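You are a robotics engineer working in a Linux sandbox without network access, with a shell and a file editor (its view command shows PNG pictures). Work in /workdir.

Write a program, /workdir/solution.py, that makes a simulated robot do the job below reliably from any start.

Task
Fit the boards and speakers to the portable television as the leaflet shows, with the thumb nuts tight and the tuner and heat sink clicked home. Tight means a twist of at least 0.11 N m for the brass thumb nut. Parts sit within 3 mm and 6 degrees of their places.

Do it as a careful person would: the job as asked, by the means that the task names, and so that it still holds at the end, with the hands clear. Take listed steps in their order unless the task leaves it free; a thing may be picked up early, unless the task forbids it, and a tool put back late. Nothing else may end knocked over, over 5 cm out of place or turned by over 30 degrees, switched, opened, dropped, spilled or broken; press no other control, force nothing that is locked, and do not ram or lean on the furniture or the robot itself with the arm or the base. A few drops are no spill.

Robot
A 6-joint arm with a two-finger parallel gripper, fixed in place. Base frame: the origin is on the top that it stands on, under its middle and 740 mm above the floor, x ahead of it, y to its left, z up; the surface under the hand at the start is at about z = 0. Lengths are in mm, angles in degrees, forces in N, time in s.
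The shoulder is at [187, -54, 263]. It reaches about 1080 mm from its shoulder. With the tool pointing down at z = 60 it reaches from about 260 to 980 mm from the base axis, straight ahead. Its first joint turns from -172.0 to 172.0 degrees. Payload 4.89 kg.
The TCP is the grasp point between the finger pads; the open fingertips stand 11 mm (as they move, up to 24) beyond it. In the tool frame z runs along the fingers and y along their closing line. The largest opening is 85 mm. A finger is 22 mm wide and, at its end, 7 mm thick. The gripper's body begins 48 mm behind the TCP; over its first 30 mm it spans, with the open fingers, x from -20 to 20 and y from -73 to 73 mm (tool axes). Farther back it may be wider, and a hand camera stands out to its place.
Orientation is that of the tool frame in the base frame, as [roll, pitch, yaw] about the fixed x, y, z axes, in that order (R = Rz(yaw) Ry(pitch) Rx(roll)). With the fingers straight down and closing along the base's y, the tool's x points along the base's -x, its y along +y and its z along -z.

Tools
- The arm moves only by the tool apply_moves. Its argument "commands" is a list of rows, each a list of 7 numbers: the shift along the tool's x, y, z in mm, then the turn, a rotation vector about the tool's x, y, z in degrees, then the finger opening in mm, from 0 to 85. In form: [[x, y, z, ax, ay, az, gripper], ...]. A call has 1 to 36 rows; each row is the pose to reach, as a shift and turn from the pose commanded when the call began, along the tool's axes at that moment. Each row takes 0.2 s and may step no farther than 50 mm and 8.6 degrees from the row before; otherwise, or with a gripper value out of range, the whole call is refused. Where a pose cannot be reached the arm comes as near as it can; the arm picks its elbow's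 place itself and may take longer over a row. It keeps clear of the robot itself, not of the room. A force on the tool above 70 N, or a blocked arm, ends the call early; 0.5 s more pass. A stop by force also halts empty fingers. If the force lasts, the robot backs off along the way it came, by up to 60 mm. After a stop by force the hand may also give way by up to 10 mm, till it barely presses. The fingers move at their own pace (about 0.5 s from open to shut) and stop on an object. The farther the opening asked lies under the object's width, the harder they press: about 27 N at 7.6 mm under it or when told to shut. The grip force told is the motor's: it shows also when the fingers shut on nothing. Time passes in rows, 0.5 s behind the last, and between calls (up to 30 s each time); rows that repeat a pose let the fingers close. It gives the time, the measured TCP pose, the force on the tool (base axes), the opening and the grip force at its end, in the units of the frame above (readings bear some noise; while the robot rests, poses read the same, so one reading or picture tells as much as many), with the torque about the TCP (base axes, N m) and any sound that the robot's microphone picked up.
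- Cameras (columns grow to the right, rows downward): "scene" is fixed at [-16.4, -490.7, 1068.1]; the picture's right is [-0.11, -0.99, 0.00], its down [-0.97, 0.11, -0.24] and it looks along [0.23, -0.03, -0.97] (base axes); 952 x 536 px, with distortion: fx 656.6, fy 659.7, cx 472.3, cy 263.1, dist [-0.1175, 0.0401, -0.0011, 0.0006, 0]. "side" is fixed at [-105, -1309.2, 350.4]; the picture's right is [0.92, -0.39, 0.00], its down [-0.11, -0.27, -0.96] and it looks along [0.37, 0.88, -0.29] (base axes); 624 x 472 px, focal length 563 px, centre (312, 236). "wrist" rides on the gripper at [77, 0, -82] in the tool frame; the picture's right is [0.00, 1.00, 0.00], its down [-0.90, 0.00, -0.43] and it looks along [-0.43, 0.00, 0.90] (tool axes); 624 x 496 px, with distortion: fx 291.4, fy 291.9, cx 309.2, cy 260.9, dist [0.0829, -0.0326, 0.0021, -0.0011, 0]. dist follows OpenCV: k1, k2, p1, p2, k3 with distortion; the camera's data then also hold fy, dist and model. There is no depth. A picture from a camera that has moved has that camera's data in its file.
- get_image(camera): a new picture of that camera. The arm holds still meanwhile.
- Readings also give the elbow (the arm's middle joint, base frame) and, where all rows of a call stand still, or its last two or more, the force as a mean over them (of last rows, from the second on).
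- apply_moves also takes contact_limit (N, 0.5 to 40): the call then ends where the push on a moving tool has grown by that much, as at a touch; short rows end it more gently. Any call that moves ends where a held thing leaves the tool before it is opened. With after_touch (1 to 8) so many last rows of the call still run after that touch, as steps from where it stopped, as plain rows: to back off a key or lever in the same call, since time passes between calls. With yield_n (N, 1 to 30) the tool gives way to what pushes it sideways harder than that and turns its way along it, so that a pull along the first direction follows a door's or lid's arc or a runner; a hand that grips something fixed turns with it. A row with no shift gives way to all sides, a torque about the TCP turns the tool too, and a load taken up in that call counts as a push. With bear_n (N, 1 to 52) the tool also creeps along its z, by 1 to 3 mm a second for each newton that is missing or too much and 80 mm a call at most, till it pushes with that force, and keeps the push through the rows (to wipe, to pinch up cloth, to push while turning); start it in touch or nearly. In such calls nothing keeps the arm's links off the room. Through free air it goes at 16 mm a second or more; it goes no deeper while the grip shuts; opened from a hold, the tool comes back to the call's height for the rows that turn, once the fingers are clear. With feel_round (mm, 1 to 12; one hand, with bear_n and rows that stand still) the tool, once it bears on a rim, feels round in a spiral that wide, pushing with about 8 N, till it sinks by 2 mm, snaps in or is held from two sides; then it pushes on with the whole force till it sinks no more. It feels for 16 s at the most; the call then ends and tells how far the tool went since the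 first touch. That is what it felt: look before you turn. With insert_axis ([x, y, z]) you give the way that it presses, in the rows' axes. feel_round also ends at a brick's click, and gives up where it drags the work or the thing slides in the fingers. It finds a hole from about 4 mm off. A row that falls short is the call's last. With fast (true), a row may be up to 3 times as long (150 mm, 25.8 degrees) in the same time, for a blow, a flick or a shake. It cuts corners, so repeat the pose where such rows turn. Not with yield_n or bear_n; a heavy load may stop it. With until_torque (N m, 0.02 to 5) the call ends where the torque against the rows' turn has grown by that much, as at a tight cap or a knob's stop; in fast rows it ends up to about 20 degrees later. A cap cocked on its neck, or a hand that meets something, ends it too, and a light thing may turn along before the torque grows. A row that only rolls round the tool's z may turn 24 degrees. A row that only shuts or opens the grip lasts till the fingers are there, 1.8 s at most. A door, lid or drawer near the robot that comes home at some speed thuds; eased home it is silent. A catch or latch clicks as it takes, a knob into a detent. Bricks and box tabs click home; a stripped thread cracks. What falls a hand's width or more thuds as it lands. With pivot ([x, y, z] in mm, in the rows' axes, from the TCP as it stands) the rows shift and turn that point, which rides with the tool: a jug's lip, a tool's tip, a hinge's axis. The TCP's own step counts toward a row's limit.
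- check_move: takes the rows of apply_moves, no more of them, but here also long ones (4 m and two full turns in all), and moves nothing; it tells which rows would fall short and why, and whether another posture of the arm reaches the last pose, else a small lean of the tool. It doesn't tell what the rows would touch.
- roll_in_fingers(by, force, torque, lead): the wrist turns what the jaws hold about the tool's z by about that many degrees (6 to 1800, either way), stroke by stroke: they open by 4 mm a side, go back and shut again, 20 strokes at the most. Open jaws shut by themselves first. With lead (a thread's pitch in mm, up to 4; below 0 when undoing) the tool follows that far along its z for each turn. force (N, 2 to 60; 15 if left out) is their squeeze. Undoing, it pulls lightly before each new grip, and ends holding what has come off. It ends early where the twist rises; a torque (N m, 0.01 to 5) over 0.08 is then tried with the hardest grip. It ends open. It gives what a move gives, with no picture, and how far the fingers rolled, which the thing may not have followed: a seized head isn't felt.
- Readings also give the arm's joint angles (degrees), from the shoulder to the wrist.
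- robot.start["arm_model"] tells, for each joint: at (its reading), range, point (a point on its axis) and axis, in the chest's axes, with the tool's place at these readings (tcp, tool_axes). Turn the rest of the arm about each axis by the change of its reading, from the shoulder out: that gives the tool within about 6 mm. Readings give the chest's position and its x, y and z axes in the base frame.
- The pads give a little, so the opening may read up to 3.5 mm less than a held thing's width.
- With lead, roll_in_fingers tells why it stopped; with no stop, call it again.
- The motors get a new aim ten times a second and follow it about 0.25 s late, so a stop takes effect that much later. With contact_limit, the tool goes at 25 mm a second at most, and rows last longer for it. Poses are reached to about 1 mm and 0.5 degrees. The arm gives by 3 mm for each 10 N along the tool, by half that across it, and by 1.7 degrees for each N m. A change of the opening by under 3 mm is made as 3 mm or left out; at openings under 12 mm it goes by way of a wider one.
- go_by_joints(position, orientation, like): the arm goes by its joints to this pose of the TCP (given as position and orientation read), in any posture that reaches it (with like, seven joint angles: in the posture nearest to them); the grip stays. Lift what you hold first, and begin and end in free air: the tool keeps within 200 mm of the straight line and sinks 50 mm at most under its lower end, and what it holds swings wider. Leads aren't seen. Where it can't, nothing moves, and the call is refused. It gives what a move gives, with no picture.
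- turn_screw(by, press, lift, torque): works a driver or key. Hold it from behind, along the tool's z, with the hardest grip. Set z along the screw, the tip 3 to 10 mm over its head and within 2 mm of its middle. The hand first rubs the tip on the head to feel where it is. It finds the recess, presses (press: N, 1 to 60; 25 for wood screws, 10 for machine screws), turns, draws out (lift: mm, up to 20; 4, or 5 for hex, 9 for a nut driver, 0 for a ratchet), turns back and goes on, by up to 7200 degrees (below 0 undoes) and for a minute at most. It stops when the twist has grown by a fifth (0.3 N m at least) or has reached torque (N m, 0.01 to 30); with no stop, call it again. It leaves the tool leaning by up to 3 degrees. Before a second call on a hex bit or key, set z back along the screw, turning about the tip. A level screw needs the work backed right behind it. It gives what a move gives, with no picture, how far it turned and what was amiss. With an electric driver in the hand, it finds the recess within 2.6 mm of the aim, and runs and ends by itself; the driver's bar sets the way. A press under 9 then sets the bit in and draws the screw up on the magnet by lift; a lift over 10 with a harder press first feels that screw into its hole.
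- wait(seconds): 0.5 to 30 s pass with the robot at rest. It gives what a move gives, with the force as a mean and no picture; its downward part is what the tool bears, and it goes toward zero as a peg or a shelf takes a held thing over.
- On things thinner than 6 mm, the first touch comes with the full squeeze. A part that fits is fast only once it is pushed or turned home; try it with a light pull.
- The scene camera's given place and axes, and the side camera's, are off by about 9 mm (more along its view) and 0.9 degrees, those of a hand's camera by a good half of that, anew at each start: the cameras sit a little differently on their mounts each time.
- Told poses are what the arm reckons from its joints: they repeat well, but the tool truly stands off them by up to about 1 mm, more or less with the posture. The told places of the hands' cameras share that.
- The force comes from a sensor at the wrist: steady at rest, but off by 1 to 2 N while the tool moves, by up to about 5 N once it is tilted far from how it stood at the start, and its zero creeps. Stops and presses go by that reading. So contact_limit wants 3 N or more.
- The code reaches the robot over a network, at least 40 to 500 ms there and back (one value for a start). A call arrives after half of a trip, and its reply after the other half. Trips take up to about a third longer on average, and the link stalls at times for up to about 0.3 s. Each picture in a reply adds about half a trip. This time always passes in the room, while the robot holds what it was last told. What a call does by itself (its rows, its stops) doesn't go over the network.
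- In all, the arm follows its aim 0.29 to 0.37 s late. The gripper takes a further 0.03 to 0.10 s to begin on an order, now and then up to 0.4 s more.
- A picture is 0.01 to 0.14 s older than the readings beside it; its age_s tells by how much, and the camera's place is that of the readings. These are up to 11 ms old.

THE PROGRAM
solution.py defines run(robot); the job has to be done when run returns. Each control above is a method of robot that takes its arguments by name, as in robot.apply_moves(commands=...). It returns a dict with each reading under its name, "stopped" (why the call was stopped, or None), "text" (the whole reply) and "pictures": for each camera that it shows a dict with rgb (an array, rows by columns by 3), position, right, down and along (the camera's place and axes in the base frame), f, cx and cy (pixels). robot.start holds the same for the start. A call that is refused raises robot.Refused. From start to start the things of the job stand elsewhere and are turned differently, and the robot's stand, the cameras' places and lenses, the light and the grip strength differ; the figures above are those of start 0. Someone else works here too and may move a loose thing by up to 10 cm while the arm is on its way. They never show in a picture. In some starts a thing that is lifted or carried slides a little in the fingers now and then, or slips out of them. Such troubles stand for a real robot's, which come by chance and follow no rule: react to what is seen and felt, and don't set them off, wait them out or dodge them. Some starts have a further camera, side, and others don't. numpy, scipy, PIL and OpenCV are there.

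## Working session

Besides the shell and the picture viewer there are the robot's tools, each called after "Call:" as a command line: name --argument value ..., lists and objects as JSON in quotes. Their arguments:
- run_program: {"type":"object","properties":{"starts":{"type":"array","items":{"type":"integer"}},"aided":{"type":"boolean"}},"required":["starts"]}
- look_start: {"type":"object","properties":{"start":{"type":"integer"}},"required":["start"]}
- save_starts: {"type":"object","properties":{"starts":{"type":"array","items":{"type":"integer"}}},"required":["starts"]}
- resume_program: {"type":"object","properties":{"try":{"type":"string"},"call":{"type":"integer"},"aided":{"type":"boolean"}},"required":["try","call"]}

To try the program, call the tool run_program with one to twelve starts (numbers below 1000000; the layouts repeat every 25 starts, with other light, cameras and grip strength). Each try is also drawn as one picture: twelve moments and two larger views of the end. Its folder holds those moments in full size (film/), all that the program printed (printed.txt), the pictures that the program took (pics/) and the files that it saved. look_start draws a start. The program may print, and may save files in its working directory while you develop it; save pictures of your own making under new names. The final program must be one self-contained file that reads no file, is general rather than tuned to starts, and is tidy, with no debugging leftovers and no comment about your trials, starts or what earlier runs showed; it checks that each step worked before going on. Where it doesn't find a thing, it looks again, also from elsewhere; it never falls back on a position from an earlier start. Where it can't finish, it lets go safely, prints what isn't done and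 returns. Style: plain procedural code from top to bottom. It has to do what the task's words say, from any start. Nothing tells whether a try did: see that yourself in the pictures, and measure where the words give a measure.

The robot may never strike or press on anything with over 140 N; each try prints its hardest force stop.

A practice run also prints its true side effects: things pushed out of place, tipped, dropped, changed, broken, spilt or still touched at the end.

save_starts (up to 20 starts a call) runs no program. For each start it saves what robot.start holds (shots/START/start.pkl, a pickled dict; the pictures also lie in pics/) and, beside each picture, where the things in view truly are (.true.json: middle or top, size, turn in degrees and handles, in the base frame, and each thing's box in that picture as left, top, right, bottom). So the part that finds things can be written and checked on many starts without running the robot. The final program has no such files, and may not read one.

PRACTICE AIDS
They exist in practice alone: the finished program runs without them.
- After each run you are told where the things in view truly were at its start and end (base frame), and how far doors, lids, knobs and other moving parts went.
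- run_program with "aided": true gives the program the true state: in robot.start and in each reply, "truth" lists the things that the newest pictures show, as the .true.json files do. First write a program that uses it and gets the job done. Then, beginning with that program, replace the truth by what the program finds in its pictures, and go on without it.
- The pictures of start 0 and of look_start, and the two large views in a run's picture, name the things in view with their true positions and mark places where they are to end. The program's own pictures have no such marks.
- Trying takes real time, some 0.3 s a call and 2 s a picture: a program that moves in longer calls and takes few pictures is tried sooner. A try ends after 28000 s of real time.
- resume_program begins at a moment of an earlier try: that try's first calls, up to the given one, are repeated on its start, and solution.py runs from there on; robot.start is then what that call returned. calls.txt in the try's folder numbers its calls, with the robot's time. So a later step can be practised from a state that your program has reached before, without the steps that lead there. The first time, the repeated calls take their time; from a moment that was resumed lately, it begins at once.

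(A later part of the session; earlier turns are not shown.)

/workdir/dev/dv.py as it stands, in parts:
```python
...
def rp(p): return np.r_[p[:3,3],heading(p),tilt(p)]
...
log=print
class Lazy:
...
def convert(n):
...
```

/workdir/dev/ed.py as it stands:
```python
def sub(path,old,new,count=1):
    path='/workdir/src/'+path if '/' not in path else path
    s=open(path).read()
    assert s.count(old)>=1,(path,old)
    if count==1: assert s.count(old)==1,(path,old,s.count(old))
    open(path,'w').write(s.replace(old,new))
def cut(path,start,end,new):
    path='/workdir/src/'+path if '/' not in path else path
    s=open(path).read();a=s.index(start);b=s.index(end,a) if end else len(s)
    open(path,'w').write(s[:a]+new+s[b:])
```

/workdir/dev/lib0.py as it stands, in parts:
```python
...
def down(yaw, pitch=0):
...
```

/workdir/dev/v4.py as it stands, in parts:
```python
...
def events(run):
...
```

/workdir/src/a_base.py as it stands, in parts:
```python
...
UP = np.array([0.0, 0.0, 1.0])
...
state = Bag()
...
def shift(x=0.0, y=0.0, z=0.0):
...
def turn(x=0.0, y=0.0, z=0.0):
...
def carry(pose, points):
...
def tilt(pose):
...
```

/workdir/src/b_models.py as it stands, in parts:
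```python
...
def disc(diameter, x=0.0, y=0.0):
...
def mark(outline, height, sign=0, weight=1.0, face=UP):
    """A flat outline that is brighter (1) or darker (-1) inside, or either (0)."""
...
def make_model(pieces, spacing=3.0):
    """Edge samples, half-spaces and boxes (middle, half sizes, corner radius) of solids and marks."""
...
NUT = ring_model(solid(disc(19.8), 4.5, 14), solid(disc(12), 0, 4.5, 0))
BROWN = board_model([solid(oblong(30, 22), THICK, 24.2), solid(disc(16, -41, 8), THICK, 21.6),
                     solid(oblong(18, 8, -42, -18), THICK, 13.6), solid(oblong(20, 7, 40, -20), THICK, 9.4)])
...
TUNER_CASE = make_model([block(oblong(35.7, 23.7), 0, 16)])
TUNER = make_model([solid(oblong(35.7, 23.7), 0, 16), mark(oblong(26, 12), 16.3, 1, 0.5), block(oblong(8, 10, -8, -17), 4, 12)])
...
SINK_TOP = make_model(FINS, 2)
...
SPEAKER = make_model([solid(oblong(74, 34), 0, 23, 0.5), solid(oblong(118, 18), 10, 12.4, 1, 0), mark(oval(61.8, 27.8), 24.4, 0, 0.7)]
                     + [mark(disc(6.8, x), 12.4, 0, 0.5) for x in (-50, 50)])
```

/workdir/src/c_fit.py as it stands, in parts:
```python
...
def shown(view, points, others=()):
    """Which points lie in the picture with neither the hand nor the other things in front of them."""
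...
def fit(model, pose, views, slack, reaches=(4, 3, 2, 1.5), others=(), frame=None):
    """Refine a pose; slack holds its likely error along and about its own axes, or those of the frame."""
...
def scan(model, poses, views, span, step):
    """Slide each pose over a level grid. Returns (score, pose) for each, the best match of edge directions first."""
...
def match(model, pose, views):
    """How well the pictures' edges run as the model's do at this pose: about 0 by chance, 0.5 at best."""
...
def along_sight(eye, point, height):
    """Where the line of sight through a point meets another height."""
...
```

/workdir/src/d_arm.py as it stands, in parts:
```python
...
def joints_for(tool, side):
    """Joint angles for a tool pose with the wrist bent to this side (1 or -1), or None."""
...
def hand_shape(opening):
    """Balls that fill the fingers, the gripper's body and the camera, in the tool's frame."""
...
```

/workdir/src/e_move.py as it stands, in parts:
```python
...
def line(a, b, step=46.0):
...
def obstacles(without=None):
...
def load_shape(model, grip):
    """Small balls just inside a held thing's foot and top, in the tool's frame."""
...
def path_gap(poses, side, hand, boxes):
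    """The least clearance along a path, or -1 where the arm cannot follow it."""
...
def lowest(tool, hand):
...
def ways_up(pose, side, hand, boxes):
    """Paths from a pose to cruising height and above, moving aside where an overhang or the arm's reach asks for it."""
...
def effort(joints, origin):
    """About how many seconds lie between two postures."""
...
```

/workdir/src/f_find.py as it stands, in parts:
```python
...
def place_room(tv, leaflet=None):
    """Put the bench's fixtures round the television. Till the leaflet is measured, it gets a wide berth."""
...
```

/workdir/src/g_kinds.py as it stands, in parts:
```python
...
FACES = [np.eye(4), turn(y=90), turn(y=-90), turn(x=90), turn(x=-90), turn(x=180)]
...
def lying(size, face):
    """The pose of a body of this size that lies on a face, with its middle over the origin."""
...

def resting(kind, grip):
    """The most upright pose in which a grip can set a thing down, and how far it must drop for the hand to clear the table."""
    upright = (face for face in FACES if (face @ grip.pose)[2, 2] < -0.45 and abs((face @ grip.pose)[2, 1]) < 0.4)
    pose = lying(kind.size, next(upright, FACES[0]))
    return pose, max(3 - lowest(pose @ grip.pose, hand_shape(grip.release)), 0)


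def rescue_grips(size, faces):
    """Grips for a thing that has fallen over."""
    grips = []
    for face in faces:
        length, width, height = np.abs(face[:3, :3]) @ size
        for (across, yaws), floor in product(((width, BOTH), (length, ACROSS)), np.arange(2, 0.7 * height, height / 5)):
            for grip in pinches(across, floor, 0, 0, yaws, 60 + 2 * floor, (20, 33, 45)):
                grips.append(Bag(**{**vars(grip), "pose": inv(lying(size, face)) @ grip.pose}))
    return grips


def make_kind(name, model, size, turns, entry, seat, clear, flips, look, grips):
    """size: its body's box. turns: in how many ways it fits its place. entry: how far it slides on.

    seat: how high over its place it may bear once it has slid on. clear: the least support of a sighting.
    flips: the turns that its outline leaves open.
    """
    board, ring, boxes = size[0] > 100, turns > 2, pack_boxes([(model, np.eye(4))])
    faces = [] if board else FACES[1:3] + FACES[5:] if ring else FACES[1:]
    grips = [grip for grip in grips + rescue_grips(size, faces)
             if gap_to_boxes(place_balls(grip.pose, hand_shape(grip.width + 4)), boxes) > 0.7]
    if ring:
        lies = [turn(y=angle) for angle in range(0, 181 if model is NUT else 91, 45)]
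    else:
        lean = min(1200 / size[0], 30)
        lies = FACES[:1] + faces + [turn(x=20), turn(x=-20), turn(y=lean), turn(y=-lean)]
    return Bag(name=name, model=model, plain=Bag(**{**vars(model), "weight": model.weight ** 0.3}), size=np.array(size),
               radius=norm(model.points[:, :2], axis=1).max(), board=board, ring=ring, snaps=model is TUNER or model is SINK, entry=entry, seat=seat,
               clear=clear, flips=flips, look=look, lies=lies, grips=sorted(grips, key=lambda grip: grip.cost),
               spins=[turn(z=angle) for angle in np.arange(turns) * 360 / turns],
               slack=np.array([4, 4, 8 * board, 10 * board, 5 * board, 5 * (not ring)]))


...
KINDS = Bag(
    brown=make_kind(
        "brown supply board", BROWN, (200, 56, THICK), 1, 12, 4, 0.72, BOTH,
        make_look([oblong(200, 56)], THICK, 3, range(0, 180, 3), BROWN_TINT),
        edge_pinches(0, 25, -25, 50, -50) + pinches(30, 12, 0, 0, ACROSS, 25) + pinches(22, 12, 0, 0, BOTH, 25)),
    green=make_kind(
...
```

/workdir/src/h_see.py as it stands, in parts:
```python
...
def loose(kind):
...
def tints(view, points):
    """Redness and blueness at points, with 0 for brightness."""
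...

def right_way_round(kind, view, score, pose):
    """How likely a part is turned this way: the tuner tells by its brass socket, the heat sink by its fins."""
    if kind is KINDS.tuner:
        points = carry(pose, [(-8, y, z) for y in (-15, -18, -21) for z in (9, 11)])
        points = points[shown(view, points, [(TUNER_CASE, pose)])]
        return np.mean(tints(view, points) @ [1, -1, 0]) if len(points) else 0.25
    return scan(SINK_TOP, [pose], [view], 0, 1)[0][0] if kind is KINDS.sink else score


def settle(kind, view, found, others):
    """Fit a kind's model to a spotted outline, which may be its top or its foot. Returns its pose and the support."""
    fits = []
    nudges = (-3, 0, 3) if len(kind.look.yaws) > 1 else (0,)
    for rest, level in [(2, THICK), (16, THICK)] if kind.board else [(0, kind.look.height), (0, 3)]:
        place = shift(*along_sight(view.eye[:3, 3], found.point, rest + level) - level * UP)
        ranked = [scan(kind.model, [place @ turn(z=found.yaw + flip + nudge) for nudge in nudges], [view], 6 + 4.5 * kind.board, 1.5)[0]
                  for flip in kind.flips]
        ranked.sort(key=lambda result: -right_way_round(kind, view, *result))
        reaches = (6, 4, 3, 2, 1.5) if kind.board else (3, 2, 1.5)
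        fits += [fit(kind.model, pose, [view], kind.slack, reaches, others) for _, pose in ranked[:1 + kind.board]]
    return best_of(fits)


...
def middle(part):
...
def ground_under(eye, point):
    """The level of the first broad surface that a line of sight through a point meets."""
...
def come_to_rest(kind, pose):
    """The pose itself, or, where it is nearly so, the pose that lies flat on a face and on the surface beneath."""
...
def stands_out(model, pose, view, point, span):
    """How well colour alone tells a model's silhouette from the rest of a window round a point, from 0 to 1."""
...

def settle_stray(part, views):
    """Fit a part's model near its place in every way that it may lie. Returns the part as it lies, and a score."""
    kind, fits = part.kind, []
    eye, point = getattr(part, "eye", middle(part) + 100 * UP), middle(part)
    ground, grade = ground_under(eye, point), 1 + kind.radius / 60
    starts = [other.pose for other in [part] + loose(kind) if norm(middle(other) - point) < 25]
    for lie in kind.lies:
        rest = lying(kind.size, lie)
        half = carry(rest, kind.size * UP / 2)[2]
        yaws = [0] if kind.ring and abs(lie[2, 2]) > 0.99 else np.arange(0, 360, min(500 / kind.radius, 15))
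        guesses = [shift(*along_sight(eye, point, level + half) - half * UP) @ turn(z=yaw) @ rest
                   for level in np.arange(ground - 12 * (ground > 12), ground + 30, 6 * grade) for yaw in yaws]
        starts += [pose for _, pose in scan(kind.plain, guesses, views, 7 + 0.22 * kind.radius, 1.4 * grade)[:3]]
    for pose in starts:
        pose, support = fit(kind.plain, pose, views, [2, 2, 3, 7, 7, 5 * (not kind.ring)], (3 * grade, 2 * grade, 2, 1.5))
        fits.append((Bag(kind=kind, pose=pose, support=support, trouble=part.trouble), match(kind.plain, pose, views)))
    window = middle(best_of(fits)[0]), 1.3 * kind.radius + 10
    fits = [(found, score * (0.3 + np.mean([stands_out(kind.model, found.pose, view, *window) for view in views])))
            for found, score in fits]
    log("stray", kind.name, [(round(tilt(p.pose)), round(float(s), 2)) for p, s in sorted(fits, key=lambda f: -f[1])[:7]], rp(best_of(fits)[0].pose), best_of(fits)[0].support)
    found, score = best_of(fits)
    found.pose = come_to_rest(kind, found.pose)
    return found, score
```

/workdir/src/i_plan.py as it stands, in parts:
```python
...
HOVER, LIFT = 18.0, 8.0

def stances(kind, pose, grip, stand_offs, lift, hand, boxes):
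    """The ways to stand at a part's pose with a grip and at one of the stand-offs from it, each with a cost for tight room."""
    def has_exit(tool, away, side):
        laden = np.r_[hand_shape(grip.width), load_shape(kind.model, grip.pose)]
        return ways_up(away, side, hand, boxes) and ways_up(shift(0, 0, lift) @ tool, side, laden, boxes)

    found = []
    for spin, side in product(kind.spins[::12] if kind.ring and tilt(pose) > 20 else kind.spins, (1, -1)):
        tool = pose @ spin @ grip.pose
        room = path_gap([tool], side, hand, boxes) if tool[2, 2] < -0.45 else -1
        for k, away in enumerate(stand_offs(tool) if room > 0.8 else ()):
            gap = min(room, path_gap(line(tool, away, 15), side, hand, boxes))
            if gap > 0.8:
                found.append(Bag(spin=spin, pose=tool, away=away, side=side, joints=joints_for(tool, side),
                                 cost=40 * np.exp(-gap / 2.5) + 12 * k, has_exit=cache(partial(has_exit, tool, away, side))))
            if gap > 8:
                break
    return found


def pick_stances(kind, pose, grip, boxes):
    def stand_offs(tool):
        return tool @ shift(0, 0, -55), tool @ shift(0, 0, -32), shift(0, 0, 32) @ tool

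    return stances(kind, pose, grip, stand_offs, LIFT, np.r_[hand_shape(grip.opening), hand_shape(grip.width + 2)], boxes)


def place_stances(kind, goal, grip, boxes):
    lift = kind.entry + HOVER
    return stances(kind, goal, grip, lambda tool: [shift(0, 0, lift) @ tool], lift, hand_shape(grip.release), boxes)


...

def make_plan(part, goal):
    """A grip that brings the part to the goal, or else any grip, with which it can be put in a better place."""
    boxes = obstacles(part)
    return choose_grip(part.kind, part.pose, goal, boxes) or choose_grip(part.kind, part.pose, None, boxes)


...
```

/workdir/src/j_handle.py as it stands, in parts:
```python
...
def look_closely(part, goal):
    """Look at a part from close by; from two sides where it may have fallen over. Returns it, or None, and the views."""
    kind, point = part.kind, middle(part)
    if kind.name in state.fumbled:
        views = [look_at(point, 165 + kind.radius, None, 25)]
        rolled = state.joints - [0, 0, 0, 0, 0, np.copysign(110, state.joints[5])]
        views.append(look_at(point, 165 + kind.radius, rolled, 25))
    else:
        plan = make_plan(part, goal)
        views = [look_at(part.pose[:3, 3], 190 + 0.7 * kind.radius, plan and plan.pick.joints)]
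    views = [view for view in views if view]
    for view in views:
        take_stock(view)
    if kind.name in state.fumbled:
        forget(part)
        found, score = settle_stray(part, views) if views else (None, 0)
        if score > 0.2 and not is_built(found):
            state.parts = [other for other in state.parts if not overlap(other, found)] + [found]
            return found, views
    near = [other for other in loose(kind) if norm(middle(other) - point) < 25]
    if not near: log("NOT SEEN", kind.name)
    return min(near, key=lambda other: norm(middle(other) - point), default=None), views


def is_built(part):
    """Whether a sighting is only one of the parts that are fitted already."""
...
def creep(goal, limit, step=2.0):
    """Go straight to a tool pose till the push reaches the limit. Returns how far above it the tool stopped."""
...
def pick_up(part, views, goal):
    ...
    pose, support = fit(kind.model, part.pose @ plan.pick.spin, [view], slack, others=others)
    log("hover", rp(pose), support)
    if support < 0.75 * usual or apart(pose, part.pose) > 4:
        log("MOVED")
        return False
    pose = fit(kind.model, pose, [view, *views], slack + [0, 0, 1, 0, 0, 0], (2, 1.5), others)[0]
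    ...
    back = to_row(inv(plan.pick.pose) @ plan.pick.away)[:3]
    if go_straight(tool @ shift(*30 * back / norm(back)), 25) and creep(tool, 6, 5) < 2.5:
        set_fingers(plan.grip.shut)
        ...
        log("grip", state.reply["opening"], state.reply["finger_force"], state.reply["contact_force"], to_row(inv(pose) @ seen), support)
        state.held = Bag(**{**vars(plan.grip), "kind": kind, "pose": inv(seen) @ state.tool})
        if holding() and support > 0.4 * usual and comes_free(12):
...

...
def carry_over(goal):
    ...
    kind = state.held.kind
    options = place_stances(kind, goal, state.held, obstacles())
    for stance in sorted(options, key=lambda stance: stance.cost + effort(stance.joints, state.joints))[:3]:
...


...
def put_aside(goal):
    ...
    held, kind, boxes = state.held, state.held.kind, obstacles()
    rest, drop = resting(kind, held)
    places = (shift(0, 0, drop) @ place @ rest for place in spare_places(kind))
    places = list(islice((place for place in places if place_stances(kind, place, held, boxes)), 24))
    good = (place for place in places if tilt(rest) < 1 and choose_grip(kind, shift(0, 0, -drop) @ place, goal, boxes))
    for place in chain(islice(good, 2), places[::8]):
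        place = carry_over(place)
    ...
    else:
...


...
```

View /workdir/pics/a.png

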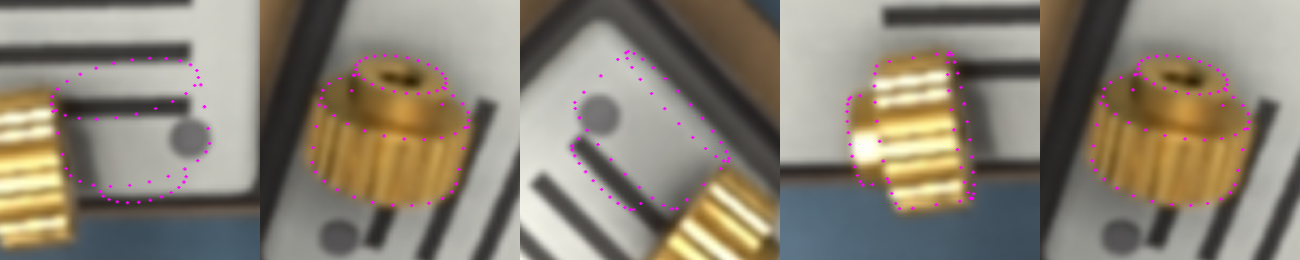

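```bash
cd /workdir/dev && ls /tmp/events.pkl; python3 - <<'E'
from ed import *
sub('b_models.py','BROWN = board_model','NUT_COLLAR = make_model([mark(disc(12), 18.5)], 2)\nBROWN = board_model')
cut('h_see.py','def right_way_round','def settle(','''def right_way_round(kind, view, score, pose):
    """How likely a part is turned this way: the tuner tells by its brass socket, the heat sink by its fins, a nut by its collar."""
    if kind is KINDS.tuner:
        points = carry(pose, [(-8, y, z) for y in (-15, -18, -21) for z in (7, 9)])
        points = points[shown(view, points, [(TUNER_CASE, pose)])]
        return np.mean(tints(view, points) @ [1, -1, 0]) if len(points) else 0.25
    if kind is KINDS.nut:
        return -match(NUT_COLLAR, pose, [view])
    return match(SINK_TOP, pose, [view]) if kind is KINDS.sink else score


''')
sub('h_see.py','for z in (7, 9)])','for z in (9, 11)])')
cut('h_see.py','def settle_stray',None,'''def merit(kind, score, pose, views, point):
    """A score of edges, weighed by how a part's silhouette stands out round a point and by the signs of its way up."""
    plain = np.mean([stands_out(kind.model, pose, view, point, 1.3 * kind.radius + 10) for view in views])
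    turned = np.mean([right_way_round(kind, view, 0, pose) for view in views])
    return score * (0.3 + plain) * (1 + 0.3 * np.clip(turned, -1, 1))


def settle_stray(part, views):
    """Fit a part's model near its place in every way that it may lie. Returns the part as it lies, and a score."""
    kind, fits = part.kind, []
    eye, point = getattr(part, "eye", middle(part) + 100 * UP), middle(part)
    ground, grade = ground_under(eye, point), 1 + kind.radius / 60
    starts = [other.pose for other in [part] + loose(kind) if norm(middle(other) - point) < 25]
    for lie in kind.lies:
        rest = lying(kind.size, lie)
        half = carry(rest, kind.size * UP / 2)[2]
        yaws = [0] if kind.ring and abs(lie[2, 2]) > 0.99 else np.arange(0, 360, min(500 / kind.radius, 15))
        guesses = [shift(*along_sight(eye, point, ground + level + half) - half * UP) @ turn(z=yaw) @ rest
                   for level in np.arange(-12 * (ground > 12), 30, 6 * round(grade)) for yaw in yaws]
        ranked = scan(kind.plain, guesses, views, 7 + 0.22 * kind.radius, 1.4 * grade)[:40]
        starts += [pose for _, pose in sorted(ranked, key=lambda result: -merit(kind, *result, views, point))[:3]]
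    for pose in starts:
        pose, support = fit(kind.plain, pose, views, [2, 2, 3, 7, 7, 5 * (not kind.ring)], (3 * grade, 2 * grade, 2, 1.5))
        fits.append((Bag(kind=kind, pose=pose, support=support, trouble=part.trouble), match(kind.plain, pose, views)))
    point = middle(best_of((found, merit(kind, score, found.pose, views, point)) for found, score in fits)[0])
    fits = [(found, merit(kind, score, found.pose, views, point)) for found, score in fits]
    log("stray", kind.name, [(round(tilt(p.pose)), round(float(s), 2)) for p, s in sorted(fits, key=lambda f: -f[1])[:7]], rp(best_of(fits)[0].pose), best_of(fits)[0].support)
    found, score = best_of(fits)
    found.pose = come_to_rest(kind, found.pose)
    return found, score


''')
E
cat > sr.py <<'E'
from dv import *
import dv,time
K={k.name:k for k in vars(KINDS).values()}
_b=best_of;LAST=[]
def best_of(f):
    f=list(f);LAST[:]=f;return _b(f)
dv.best_of=best_of;dv.log=lambda *a:None
def case(tag,kind,views,pt,eye,tl,at):
    t0=time.time();part=Bag(kind=kind,pose=shift(*pt-kind.size*UP/2),eye=eye,trouble=0);settle_stray(part,views);good=[0];bad=[(0,0)]
    for p,m in LAST:
        t=tilt(p.pose);e=min(abs(t-tl),abs(180-t-tl) if kind.ring and kind is not KINDS.nut else 999)
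        if e<15 and (at is None or norm(middle(p)[:2]-at[:2])<4): good.append(m)
        else: bad.append((m,t))
    print(f'{tag} {kind.name.split()[-1]} {tl}: {max(good):.2f}/{max(bad)[0]:.2f}@{max(bad)[1]:.0f} {time.time()-t0:.0f}s','BAD'*bool(max(bad)[0]>max(good) if tl>=0 else max(bad)[0]>.2),end=' | ',flush=True)
if sys.argv[1]=='0':
  for run,n,k,calls,pt,tl in (('023_start305',7,'nut',(266,269),(343,-624,9),90),('021_start275',6,'nut',(296,299),(326,-507,41),180),('021_start281',16,'speaker',(657,660),(476,-2,12),90),('021_start281',3,'spacer',(147,150),(314,-527,40),0),('021_start281',11,'sink',(424,427),(330,-647,9),0),('023_start301',10,'tuner',(338,341),(676,-271,8),0),
  ('024_start336',6,'nut',(234,237),(449,-399,41),90),('024_start336',6,'nut',(258,261),(754,-407,55),180),('024_start336',6,'nut',(276,279),(733,-472,7),90),('024_start336',6,'nut',(359,362),(344,-498,7),0),('024_start338',9,'nut',(326,329),(303,-871,7),0),('024_start330',9,'nut',(408,411),(376,-699,7),0),
  ('024_start335',10,'tuner',(423,426),(138,-393,8),180),('024_start335',10,'tuner',(624,627),(78,-523,8),0),('024_start338',10,'tuner',(392,395),(77,-520,8),0),('024_start335',10,'tuner',(443,446),(78,-531,18),90),('024_start330',0,'spacer',(59,62),(308,-404,40),0),('024_start330',4,'brown',(175,178),(250,-27,17),0),
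  ('021_start275',6,'nut',(222,225),(192,-180,11),-99),('021_start275',6,'nut',(261,264),(350,-585,41),-99),('021_start275',6,'nut',(243,246),(246,-476,54),-99),('021_start281',11,'sink',(395,398),(117,26,80),-99),('021_start281',16,'speaker',(567,570),(231,-150,16),-99),('023_start305',7,'nut',(538,541),(311,-611,7),-99),('024_start335',10,'tuner',(417,420),(205,-371,45),-99)):
    L=Lazy(run);convert(n);cs=[c for c in L.F if calls[0]-2<=c<=calls[1]][-2:];pt=np.array(pt,float)
    case(run[-3:],getattr(KINDS,k),[L[c] for c in cs],pt,pt+100*UP,tl,None)
else:
  for n,e in enumerate(pickle.load(open('/tmp/events.pkl','rb'))):
    kind=K[e['kind']];state.tv=e['fixtures'][2][1];place_room(state.tv,e['fixtures'][5][1]);state.built=e['fixtures'][7:];state.white=e['white'];state.parts=[]
    eye=e['views'][0].eye[:3,3];pt=e['at']+[.1*kind.radius+2,-2,0];pt=along_sight(eye,pt,ground_under(eye,pt)+kind.size[2]/2)
    case(n,kind,e['views'][1:],pt,eye,e['tl'],e['at'])
E
(timeout 560 python3 sr.py 0 > mc0.txt 2>&1 & timeout 560 python3 sr.py 1 > mc1.txt 2>&1; wait); cat mc0.txt; echo; cat mc1.txt
```

```text
/tmp/events.pkl
305 nut 90: 0.33/0.29@137 6s  | 275 nut 180: 0.53/0.42@2 7s  | 281 speaker 90: 0.44/0.25@170 26s  | 281 spacer 0: 0.24/0.15@93 4s  | 281 sink 0: 0.78/0.60@18 28s  | 301 tuner 0: 0.76/0.46@179 18s  | 336 nut 90: 0.31/0.28@41 7s  | 336 nut 180: 0.43/0.37@2 7s  | 336 nut 90: 0.34/0.21@177 7s  | 336 nut 0: 0.48/0.40@47 6s  | 338 nut 0: 0.51/0.43@175 6s  | 330 nut 0: 0.59/0.44@47 6s  | 335 tuner 180: 0.63/0.42@0 17s  | 335 tuner 0: 0.66/0.61@179 18s  | 338 tuner 0: 0.77/0.58@179 18s  | 335 tuner 90: 0.67/0.15@34 18s  | 330 spacer 0: 0.33/0.19@91 4s  | 330 board 0: 0.71/0.34@18 25s  | 275 nut -99: 0.00/0.10@135 7s  | 275 nut -99: 0.00/0.12@90 8s  | 275 nut -99: 0.00/0.07@90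 7s  | 281 sink -99: 0.00/0.28@31 29s BAD | 281 speaker -99: 0.00/0.14@95 24s  | 305 nut -99: 0.00/0.10@0 6s  | 335 tuner -99: 0.00/0.29@90 18s BAD | 
0 speaker 0: 0.41/0.33@178 33s  | 1 nut 90: 0.30/0.20@178 7s  | 2 nut 0: 0.52/0.35@131 7s  | 3 bush 0: 0.67/0.38@44 4s  | 4 bush 90: 0.49/0.36@45 3s  | 5 spacer 180: 0.54/0.26@39 4s  | 6 spacer 90: 0.56/0.44@1 3s  | 7 speaker 90: 0.21/0.14@174 29s  | 8 nut 144: 0.49/0.40@40 6s  | 9 nut 90: 0.41/0.28@44 6s  | 10 bush 49: 0.48/0.39@3 3s  | 11 bush 180: 0.61/0.37@38 3s  | 12 spacer 90: 0.53/0.45@1 3s  | 13 spacer 90: 0.44/0.36@3 4s  | 14 spacer 0: 0.58/0.31@35 3s  | 15 board 0: 0.70/0.38@18 37s  | 16 speaker 0: 0.68/0.60@179 34s  | 17 spacer 0: 0.57/0.35@33 4s  | 18 spacer 0: 0.58/0.31@42 4s  | 19 spacer 0: 0.60/0.31@47 4s  | 20 speaker 90: 0.39/0.27@91 30s  | 21 speaker 90: 0.49/0.21@175 31s  | 22 nut 0: 0.56/0.34@46 7s  | 23 bush 0: 0.68/0.45@46 4s  | 24 bush 180: 0.65/0.35@51 3s  | 25 spacer 0: 0.59/0.29@49 4s  | 26 spacer 90: 0.46/0.34@0 3s  | 
```

```bash
cd /workdir/dev && python3 - <<'E'
from ed import *
sub('j_handle.py','if score > 0.2 and not is_built(found):','if score > (0.35 if kind.snaps else 0.2) and not is_built(found):')
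sub('j_handle.py','creep(tool, 6, 5) < 2.5:','creep(tool, 6, 5) < 4:')
sub('j_handle.py','''    views = [view for view in views if view]
    for view in views:''','''    views = [view for view in views if view]
    if not views:
        part.trouble += 1
        return None, views
    for view in views:''')
sub('j_handle.py','settle_stray(part, views) if views else (None, 0)','settle_stray(part, views)')
cut('g_kinds.py','def resting','def rescue_grips','''def resting(kind, grip):
    """The best pose in which a grip can set a thing down, how far it must drop for the hand to clear the table, and a cost."""
    for rank, face in enumerate(kind.rests):
        if (face @ grip.pose)[2, 2] < -0.45 and abs((face @ grip.pose)[2, 1]) < 0.4:
            pose = lying(kind.size, face)
            drop = max(3 - lowest(pose @ grip.pose, hand_shape(grip.release)), 0)
            return pose, drop, 3 * drop + 150 * (rank > 0) + 30 * rank * (kind is KINDS.tuner)
    return lying(kind.size, FACES[0]), 0, np.inf


''')
sub('g_kinds.py','''    if ring:
        lies =''','''    rests = [FACES[k] for k in ([0, 4, 2, 1] if model is TUNER else [0, 3, 4] if model is SPEAKER else range(5))]
    if ring:
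        lies =''')
sub('g_kinds.py','lies=lies, grips','lies=lies, rests=rests, grips')
cut('i_plan.py','def stances','def pick_stances','''def stances(kind, pose, grip, stand_offs, lift, hand, boxes, sides=(1, -1)):
    """The ways to stand at a part's pose with a grip and at one of the stand-offs from it, each with a cost for tight room."""
    def has_exit(tool, away, side):
        laden = np.r_[hand_shape(grip.width), load_shape(kind.model, grip.pose)]
        return ways_up(away, side, hand, boxes) and ways_up(shift(0, 0, lift) @ tool, side, laden, boxes)

    found = []
    for spin, side in product(kind.spins[::12] if kind.ring and tilt(pose) > 20 else kind.spins, sides):
        tool = pose @ spin @ grip.pose
        room = path_gap([tool], side, hand, boxes) if tool[2, 2] < -0.45 else -1
        for k, away in enumerate(stand_offs(tool) if room > 0.8 else ()):
            gap = min(room, path_gap(line(tool, away, 15), side, hand, boxes))
            if gap > 0.8:
                found.append(Bag(spin=spin, pose=tool, away=away, side=side, joints=joints_for(tool, side),
                                 cost=40 * np.exp(-gap / 2.5) + 12 * k, has_exit=cache(partial(has_exit, tool, away, side))))
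            if gap > 8:
                break
    return found


''')
cut('i_plan.py','def place_stances','def make_plan','''def place_stances(kind, goal, grip, boxes, side):
    """The stances for setting a part down. The wrist cannot change its side while the hand holds something."""
    lift = kind.entry + HOVER
    return stances(kind, goal, grip, lambda tool: [shift(0, 0, lift) @ tool], lift, hand_shape(grip.release), boxes, [side])


def choose_grip(kind, pose, goal, boxes):
    """The cheapest grip that takes a part from a pose and lets it be set at the goal (if there is one), or None."""
    best = None
    for grip in kind.grips:
        cost = grip.cost + (resting(kind, grip)[2] if goal is None else 0 if grip.firm else np.inf)
        if id(grip) in state.spurned or cost + 8 >= (best.cost if best else np.inf):
            continue
        picks = pick_stances(kind, pose, grip, boxes)
        if goal is None:
            pairs = [(pick, pick) for pick in picks]
        else:
            places = {side: place_stances(kind, goal, grip, boxes, side) for side in {pick.side for pick in picks}}
            pairs = [(pick, place) for pick in picks for place in places[pick.side]]
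        plans = [Bag(grip=grip, pick=pick, place=place, cost=cost + pick.cost + place.cost + effort(pick.joints, state.joints)
                     + 2 * effort(place.joints, pick.joints)) for pick, place in pairs]
        plans = sorted(plans + [best] * bool(best), key=lambda plan: plan.cost)
        best = next((plan for plan in plans if plan.pick.has_exit() and plan.place.has_exit()), None)
    return best


''')
sub('j_handle.py','place_stances(kind, goal, state.held, obstacles())','place_stances(kind, goal, state.held, obstacles(), state.side)')
sub('j_handle.py','''"kind": kind, "pose": inv(seen) @ state.tool})''','''"kind": kind, "pose": inv(seen) @ state.tool, "origin": seen})''')
sub('j_handle.py','rest, drop = resting(kind, held)','rest, drop, _ = resting(kind, held)')
sub('j_handle.py','if place_stances(kind, place, held, boxes)), 24))','if place_stances(kind, place, held, boxes, state.side)), 24))')
sub('j_handle.py','chain(islice(good, 2), places[::8]):','chain(islice(good, 2), places[::8], [held.origin]):')
E
python3 - <<'E'
import sys;sys.path.insert(0,'/workdir/dev')
from dv import *
for k in (4,2,1): print(k,carry(lying(KINDS.tuner.size,FACES[k]),[-8,-17,8]))
print({k.name:len(k.grips) for k in vars(KINDS).values()})
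E
cat v4.py v5.py | head -70
```

```text
4 [-8. -0. 29.]
2 [  0. -17.  10.]
1 [ -0. -17.  26.]
{'brown supply board': 452, 'green signal board': 384, 'slim speaker': 1044, 'tuner': 1264, 'heat sink': 1352, 'brass thumb nut': 538, 'blue bush': 538, 'white spacer': 538}
from dv import *
import re,time
def partof(t):
    k=getattr(KINDS,NAMES[t['name']]);return k
def events(run):
    vs={v.call:v for v in loadrun(run)};T=pickle.load(open(f'/workdir/runs/{run}/truth.pkl','rb'));calls=sorted(vs)
    state.fixtures=[f for f in state.fixtures if len(f[0].points)!=len(SPACER.points) or True][:7]
    for l in open(f'/workdir/runs/{run}/log.txt'):
        m=re.search(r'\[(\d+) .*LANDED (.*) (slow|fast) (\[.*\]) tilt (\d+)',l)
        if not m: continue
        c=int(m[1]);at=np.array(eval(m[4]));tl=int(m[5]);kind=getattr(KINDS,NAMES[m[2]]);i=calls.index(c)
        use=calls[i:i+(3 if tl>10 or at[2]>30 else 1)]
        yield kind,at,tl,[vs[c] for c in use],T
def known(T,view,at):
    parts=[]
    for t in T[view.call]:
        if t['name'] in NAMES and norm(np.subtract(t['centre'],at))>4:
            k=partof(t);h={'brown':12.2,'green':7}.get(NAMES[t['name']],k.size[2]/2)
            parts.append(Bag(kind=k,pose=shift(*t['centre'])@turn(z=t['yaw'])@shift(0,0,-h)))
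    return parts
if __name__=='__main__':
  for run in sys.argv[1:]:
    for kind,at,tl,views,T in events(run):
        if tl<10 and at[2]<10 and kind.ring: continue
        out=[]
        for n,v in enumerate(views):
            if n and norm(project(v,at[None])[0]-[310,215])>70: continue
            state.parts=known(T,v,at);t0=time.time()
            r=strays(kind,v,(13,47),0.9*v.eye[2,3]+20) if n==0 else strays(kind,v,(at[2]+4,),2*kind.radius+40)
            ok=[norm(middle(p)[:2]-at[:2])<8 for p in r];q=lambda p:p.support*min(p.score/.35,1)**.5
            g=[p for p,o in zip(r,ok) if o];b=[p for p,o in zip(r,ok) if not o]
            out.append((f"s{g[0].support:.2f}/{g[0].score:.2f} t{tilt(g[0].pose):.0f} e{norm(middle(g[0])[:2]-at[:2]):.0f}/{middle(g[0])[2]-at[2]:.0f}" if g else 'MISS')+(f" F{b[0].support:.2f}/{b[0].score:.2f}{'!' if not ok[0] else ''}" if b else '')+(f' {time.time()-t0:.0f}s' if n==0 else ''))
        print(run[-3:],views[0].call,kind.name.split()[-1],f't{tl} z{at[2]:.0f}:',' | '.join(out),flush=True)
from v4 import *
ims=[]
for run in ('020_start256','020_start262','020_start267','020_start250'):
    for kind,at,tl,views,T in events(run):
        if not kind.ring or views[0].call not in (146,180,262,282,235,283,111,279,209,157,130): continue
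        v=views[0];state.parts=known(T,v,at);r=strays(kind,v,(13,47),0.9*v.eye[2,3]+20)
        b=[p for p in r if norm(middle(p)[:2]-at[:2])>8][:2]
        for p in b:
            im=show(v,[(kind.model,p.pose)],size=130,pad=14);cv2.putText(im,f'{kind.name.split()[-1]} {p.support:.2f}/{p.score:.2f} z{middle(p)[2]:.0f}',(1,10),0,0.33,(0,255,255));ims.append(im)
sheet(ims,8)
```

```bash
cd /workdir && ls && wc -l src/* && cat mk.sh && cat rs.sh && ls runs | tail -20
```

```text
bak
dev
mk.sh
pics
rs.sh
runs
shots
solution.py
src
start0
   61 src/a_base.py
  110 src/b_models.py
  221 src/c_fit.py
  123 src/d_arm.py
  264 src/e_move.py
   95 src/f_find.py
  117 src/g_kinds.py
  177 src/h_see.py
   75 src/i_plan.py
  362 src/j_handle.py
   42 src/k_job.py
 1647 total
#!/bin/bash
cd /workdir; cat src/[a-x]_*.py dev/wrap.py dev/$1.py > solution.py; python3 -m pyflakes solution.py 2>/dev/null; python3 -c "import solution"
#!/bin/bash
cd /workdir; sed -e "s/@RUN@/$1/g; s/@N@/$2/g; s/@LAST@/$3/g; s/@EXTRA@/${4:-pass}/" dev/rs.tmpl > dev/rs.py; ./mk.sh rs; grep "KEPT $2\$" runs/$1/log.txt
020_start256
020_start262
020_start267
021_start275
021_start276
021_start281
021_start287
022_start287
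023_start301
023_start304
023_start305
023_start312
024_start330
024_start333
024_start334
024_start335
024_start336
024_start338
025_start335
026_start335
```

```bash
cd /workdir && cat src/a_base.py src/b_models.py
```

```text
"""Fit the boards and speakers to the portable television.

Every thing is found by fitting the edges of a small solid model to the hand camera's pictures.
The same models keep the arm clear of the bench. Poses are 4 x 4 matrices; units are mm, degrees and N.
"""
from functools import cache, partial
from itertools import chain, islice, product
from types import SimpleNamespace as Bag

import cv2
import numpy as np
from numpy.linalg import inv, norm
from scipy.spatial.transform import Rotation

UP = np.array([0.0, 0.0, 1.0])
BOTH = (0, 180)
state = Bag()


# ---------------------------------------------------------------- poses

def shift(x=0.0, y=0.0, z=0.0):
    pose = np.eye(4)
    pose[:3, 3] = x, y, z
    return pose


def turn(x=0.0, y=0.0, z=0.0):
    pose = np.eye(4)
    pose[:3, :3] = cv2.Rodrigues(np.radians([float(x), float(y), float(z)]))[0]
    return pose


def to_pose(row):
    return shift(*row[:3]) @ turn(*row[3:6])


def to_row(pose):
    return np.r_[pose[:3, 3], Rotation.from_matrix(pose[:3, :3]).as_rotvec(degrees=True)]


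def carry(pose, points):
    return np.asarray(points, float) @ pose[:3, :3].T + pose[:3, 3]


def heading(pose):
    return np.degrees(np.arctan2(pose[1, 0], pose[0, 0]))


def tilt(pose):
    return np.degrees(np.arccos(np.clip(pose[2, 2], -1, 1)))


def apart(a, b):
    return norm(a[:2, 3] - b[:2, 3])


def blend(a, b, share):
    return a @ to_pose(share * to_row(inv(a) @ b))


# ---------------------------------------------------------------- models

def oblong(length, width, x=0.0, y=0.0):
    return np.array([[-1, -1], [1, -1], [1, 1], [-1, 1]]) * [length / 2, width / 2] + [x, y]


def oval(length, width, x=0.0, y=0.0):
    angles = np.radians(np.arange(0, 360, 15))
    return np.c_[np.cos(angles), np.sin(angles)] * [length / 2, width / 2] + [x, y]


def disc(diameter, x=0.0, y=0.0):
    return oval(diameter, diameter, x, y)


def solid(outline, low, high, top=1.0, sides=0.4, crease=True):
    """An upright prism. top and sides weigh its edges in a fit; without crease only its silhouette counts."""
    return Bag(outline=outline, low=low, high=high, top=top, sides=sides, crease=crease, sign=0, face=UP)


def block(outline, low, high):
    """A prism that only hides things and stands in the way."""
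    return solid(outline, low, high, 0, 0)


def mark(outline, height, sign=0, weight=1.0, face=UP):
    """A flat outline that is brighter (1) or darker (-1) inside, or either (0)."""
    return Bag(outline=outline, low=height, high=height, top=weight, sides=0, crease=True, sign=sign * face[2], face=face)


def make_model(pieces, spacing=3.0):
    """Edge samples, half-spaces and boxes (middle, half sizes, corner radius) of solids and marks."""
    samples, hulls, boxes = [], [], []

    def add_edge(a, b, face, other, crease, sign, weight):
        count = max(1, round(norm(b - a) / spacing))
        for share in (np.arange(count) + 0.5) / count if weight else ():
            samples.append(np.r_[a + share * (b - a), (b - a) / norm(b - a), face, other, crease, sign, weight])

    for piece in pieces:
        corners = np.c_[piece.outline, np.zeros(len(piece.outline))]
        along = np.roll(corners, -1, 0) - corners
        outward = np.cross(along, UP) / norm(along, axis=1)[:, None]
        low, high, flat = piece.low * UP, piece.high * UP, piece.low == piece.high
        for k, (a, b) in enumerate(zip(corners, corners + along)):
            add_edge(a + high, b + high, piece.face, piece.face if flat else outward[k], piece.crease, piece.sign, piece.top)
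            add_edge(a + low, b + low, -UP, outward[k], piece.crease, 0, piece.sides / 2)
            add_edge(a + low, a + high, outward[k - 1], outward[k], False, 0, piece.sides)
        if not flat:
            hulls.append((np.r_[outward, [UP, -UP]], np.r_[(outward * corners).sum(1), piece.high, -piece.low]))
            half = (np.ptp(corners, axis=0) + high - low) / 2
            boxes.append(np.r_[corners.mean(0) + (low + high) / 2, half, half[0] * (len(corners) > 4)])
    table = np.array(samples).reshape(-1, 15)
    return Bag(points=table[:, :3], along=table[:, 3:6], face=table[:, 6:9], other=table[:, 9:12],
               crease=table[:, 12] > 0, sign=table[:, 13], weight=table[:, 14], hulls=hulls, boxes=np.array(boxes))


def ring_model(*pieces):
    return make_model([*pieces, mark(disc(5.6), pieces[0].high - 0.3, -1, 0.5), mark(disc(5.6), 0.3, -1, 0.5, -UP)])


def board_model(pieces):
    holes = [mark(disc(size, x), THICK, sign, 0.6) for x in (-88, 88) for size, sign in ((12.3, 0), (5.6, -1))]
    return make_model([solid(oblong(200, 56), 0, THICK, 1, 0)] + holes + pieces, 4)


# The television's frame lies on the table under its middle: x along it, y toward the leaflet.
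PLATE, STUD_TOP, PEG_TOP, THICK = 34.0, 58.0, 54.0, 1.6
STUDS = [(-138, 70), (38, 70), (-38, -2), (138, -2)]
PEGS = [(-140, -78), (-40, -78), (40, -78), (140, -78)]

TV = make_model(
    [block(oblong(370, 258), 0, 12), block(oblong(348, 232), 12, 31), solid(oblong(340, 224), 32, PLATE, 0.2, 0.4, False),
     mark(oblong(60, 28, -125, -4), PLATE, 1, 0.5)]
    + [block(oblong(16, 62, x), 12, 36) for x in (-178, 178)]
    + [mark(disc(6, x, y), PLATE + 0.2, -1, 0.7) for x in (-160, 0, 160) for y in (-102, 102)]
    + [mark(oblong(3, 28, 74.8 + 8 * k, 88), PLATE + 0.1, -1, 0.3) for k in range(11)]
    + [solid(disc(5, *at), PLATE, STUD_TOP - 1, 0, 0.7) for at in STUDS]
    + [solid(disc(5, *at), PLATE, PEG_TOP - 3, 0, 0.7) for at in PEGS])
TV_SPACE = make_model([block(oblong(352, 236), 0, 75)])
RACK = make_model([block(oblong(172, 132, -302.5, -36), 0, 4)] + [block(oblong(172, 8, -302.5, y), 4, 16) for y in (-94, 22)])
CLUTTER = make_model([
    block(oblong(420, 160, 575, 252), 0, 8), block(oblong(290, 90, 592, 97), 0, 90), block(oblong(400, 280, 935, 190), 0, 360),
    block(oblong(4000, 200, 0, 475), 0, 2000), block(oblong(900, 900, -1030, 0), 0, 150)]
    + [block(oblong(400, width, tip + 200, y), 0, 13) for tip, y, width in
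       ((480, 15, 24), (507, -25, 16), (477, -66, 16), (510, -105, 16), (470, -145, 16))])
CARD = make_model([block(oblong(420, 303, 0, 151.5), -20, -0.5), mark(oblong(420, 303, 0, 151.5), 0, 1)], 10)
LEAN = turn(x=61)
CARD_FOOT = make_model([block(oblong(424, 165, 0, 90), 0, 5)])
STAND = make_model([block(disc(250), 0, 60), block(oblong(290, 354, 16, -54), 58, 102), block(disc(54, -78, -178), 100, 1100)])
TABLE = make_model([block(oblong(5000, 5000), -100, 0)])

SPACER, BUSH = ring_model(solid(disc(13), 0, 12)), ring_model(solid(disc(15), 0, 10))
NUT = ring_model(solid(disc(19.8), 4.5, 14), solid(disc(12), 0, 4.5, 0))
NUT_COLLAR = make_model([mark(disc(12), 18.5)], 2)
BROWN = board_model([solid(oblong(30, 22), THICK, 24.2), solid(disc(16, -41, 8), THICK, 21.6),
                     solid(oblong(18, 8, -42, -18), THICK, 13.6), solid(oblong(20, 7, 40, -20), THICK, 9.4)])
GREEN = board_model([solid(oblong(17.5, 13, 0, 21.7), THICK, 14.3), solid(oblong(16, 6, 60, -20), THICK, 6.4),
                     mark(oblong(40.8, 28.8, -30, -8), 6.1, 1), mark(oblong(35, 35, 31, -6), 6.1, 1),
                     mark(oblong(18, 18, 31, -6), 3, -1, 0.5)])
TUNER_CASE = make_model([block(oblong(35.7, 23.7), 0, 16)])
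TUNER = make_model([solid(oblong(35.7, 23.7), 0, 16), mark(oblong(26, 12), 16.3, 1, 0.5), block(oblong(8, 10, -8, -17), 4, 12)])
FINS = [mark(oblong(0.1, 26, x), 18, 0, 0.15) for x in np.linspace(-10.2, 10.2, 6)]
SINK_TOP = make_model(FINS, 2)
SINK = make_model([solid(oblong(30, 30), 0, 3.5, 0.5, 2), block(oblong(22, 30), 3.5, 17.8)] + FINS
                  + [solid(oblong(1.4, 30, x), 3.5, 18, 0.7, 0.5, False) for x in (-14.3, 14.3)], 2)
SPEAKER = make_model([solid(oblong(74, 34), 0, 23, 0.5), solid(oblong(118, 18), 10, 12.4, 1, 0), mark(oval(61.8, 27.8), 24.4, 0, 0.7)]
                     + [mark(disc(6.8, x), 12.4, 0, 0.5) for x in (-50, 50)])
```

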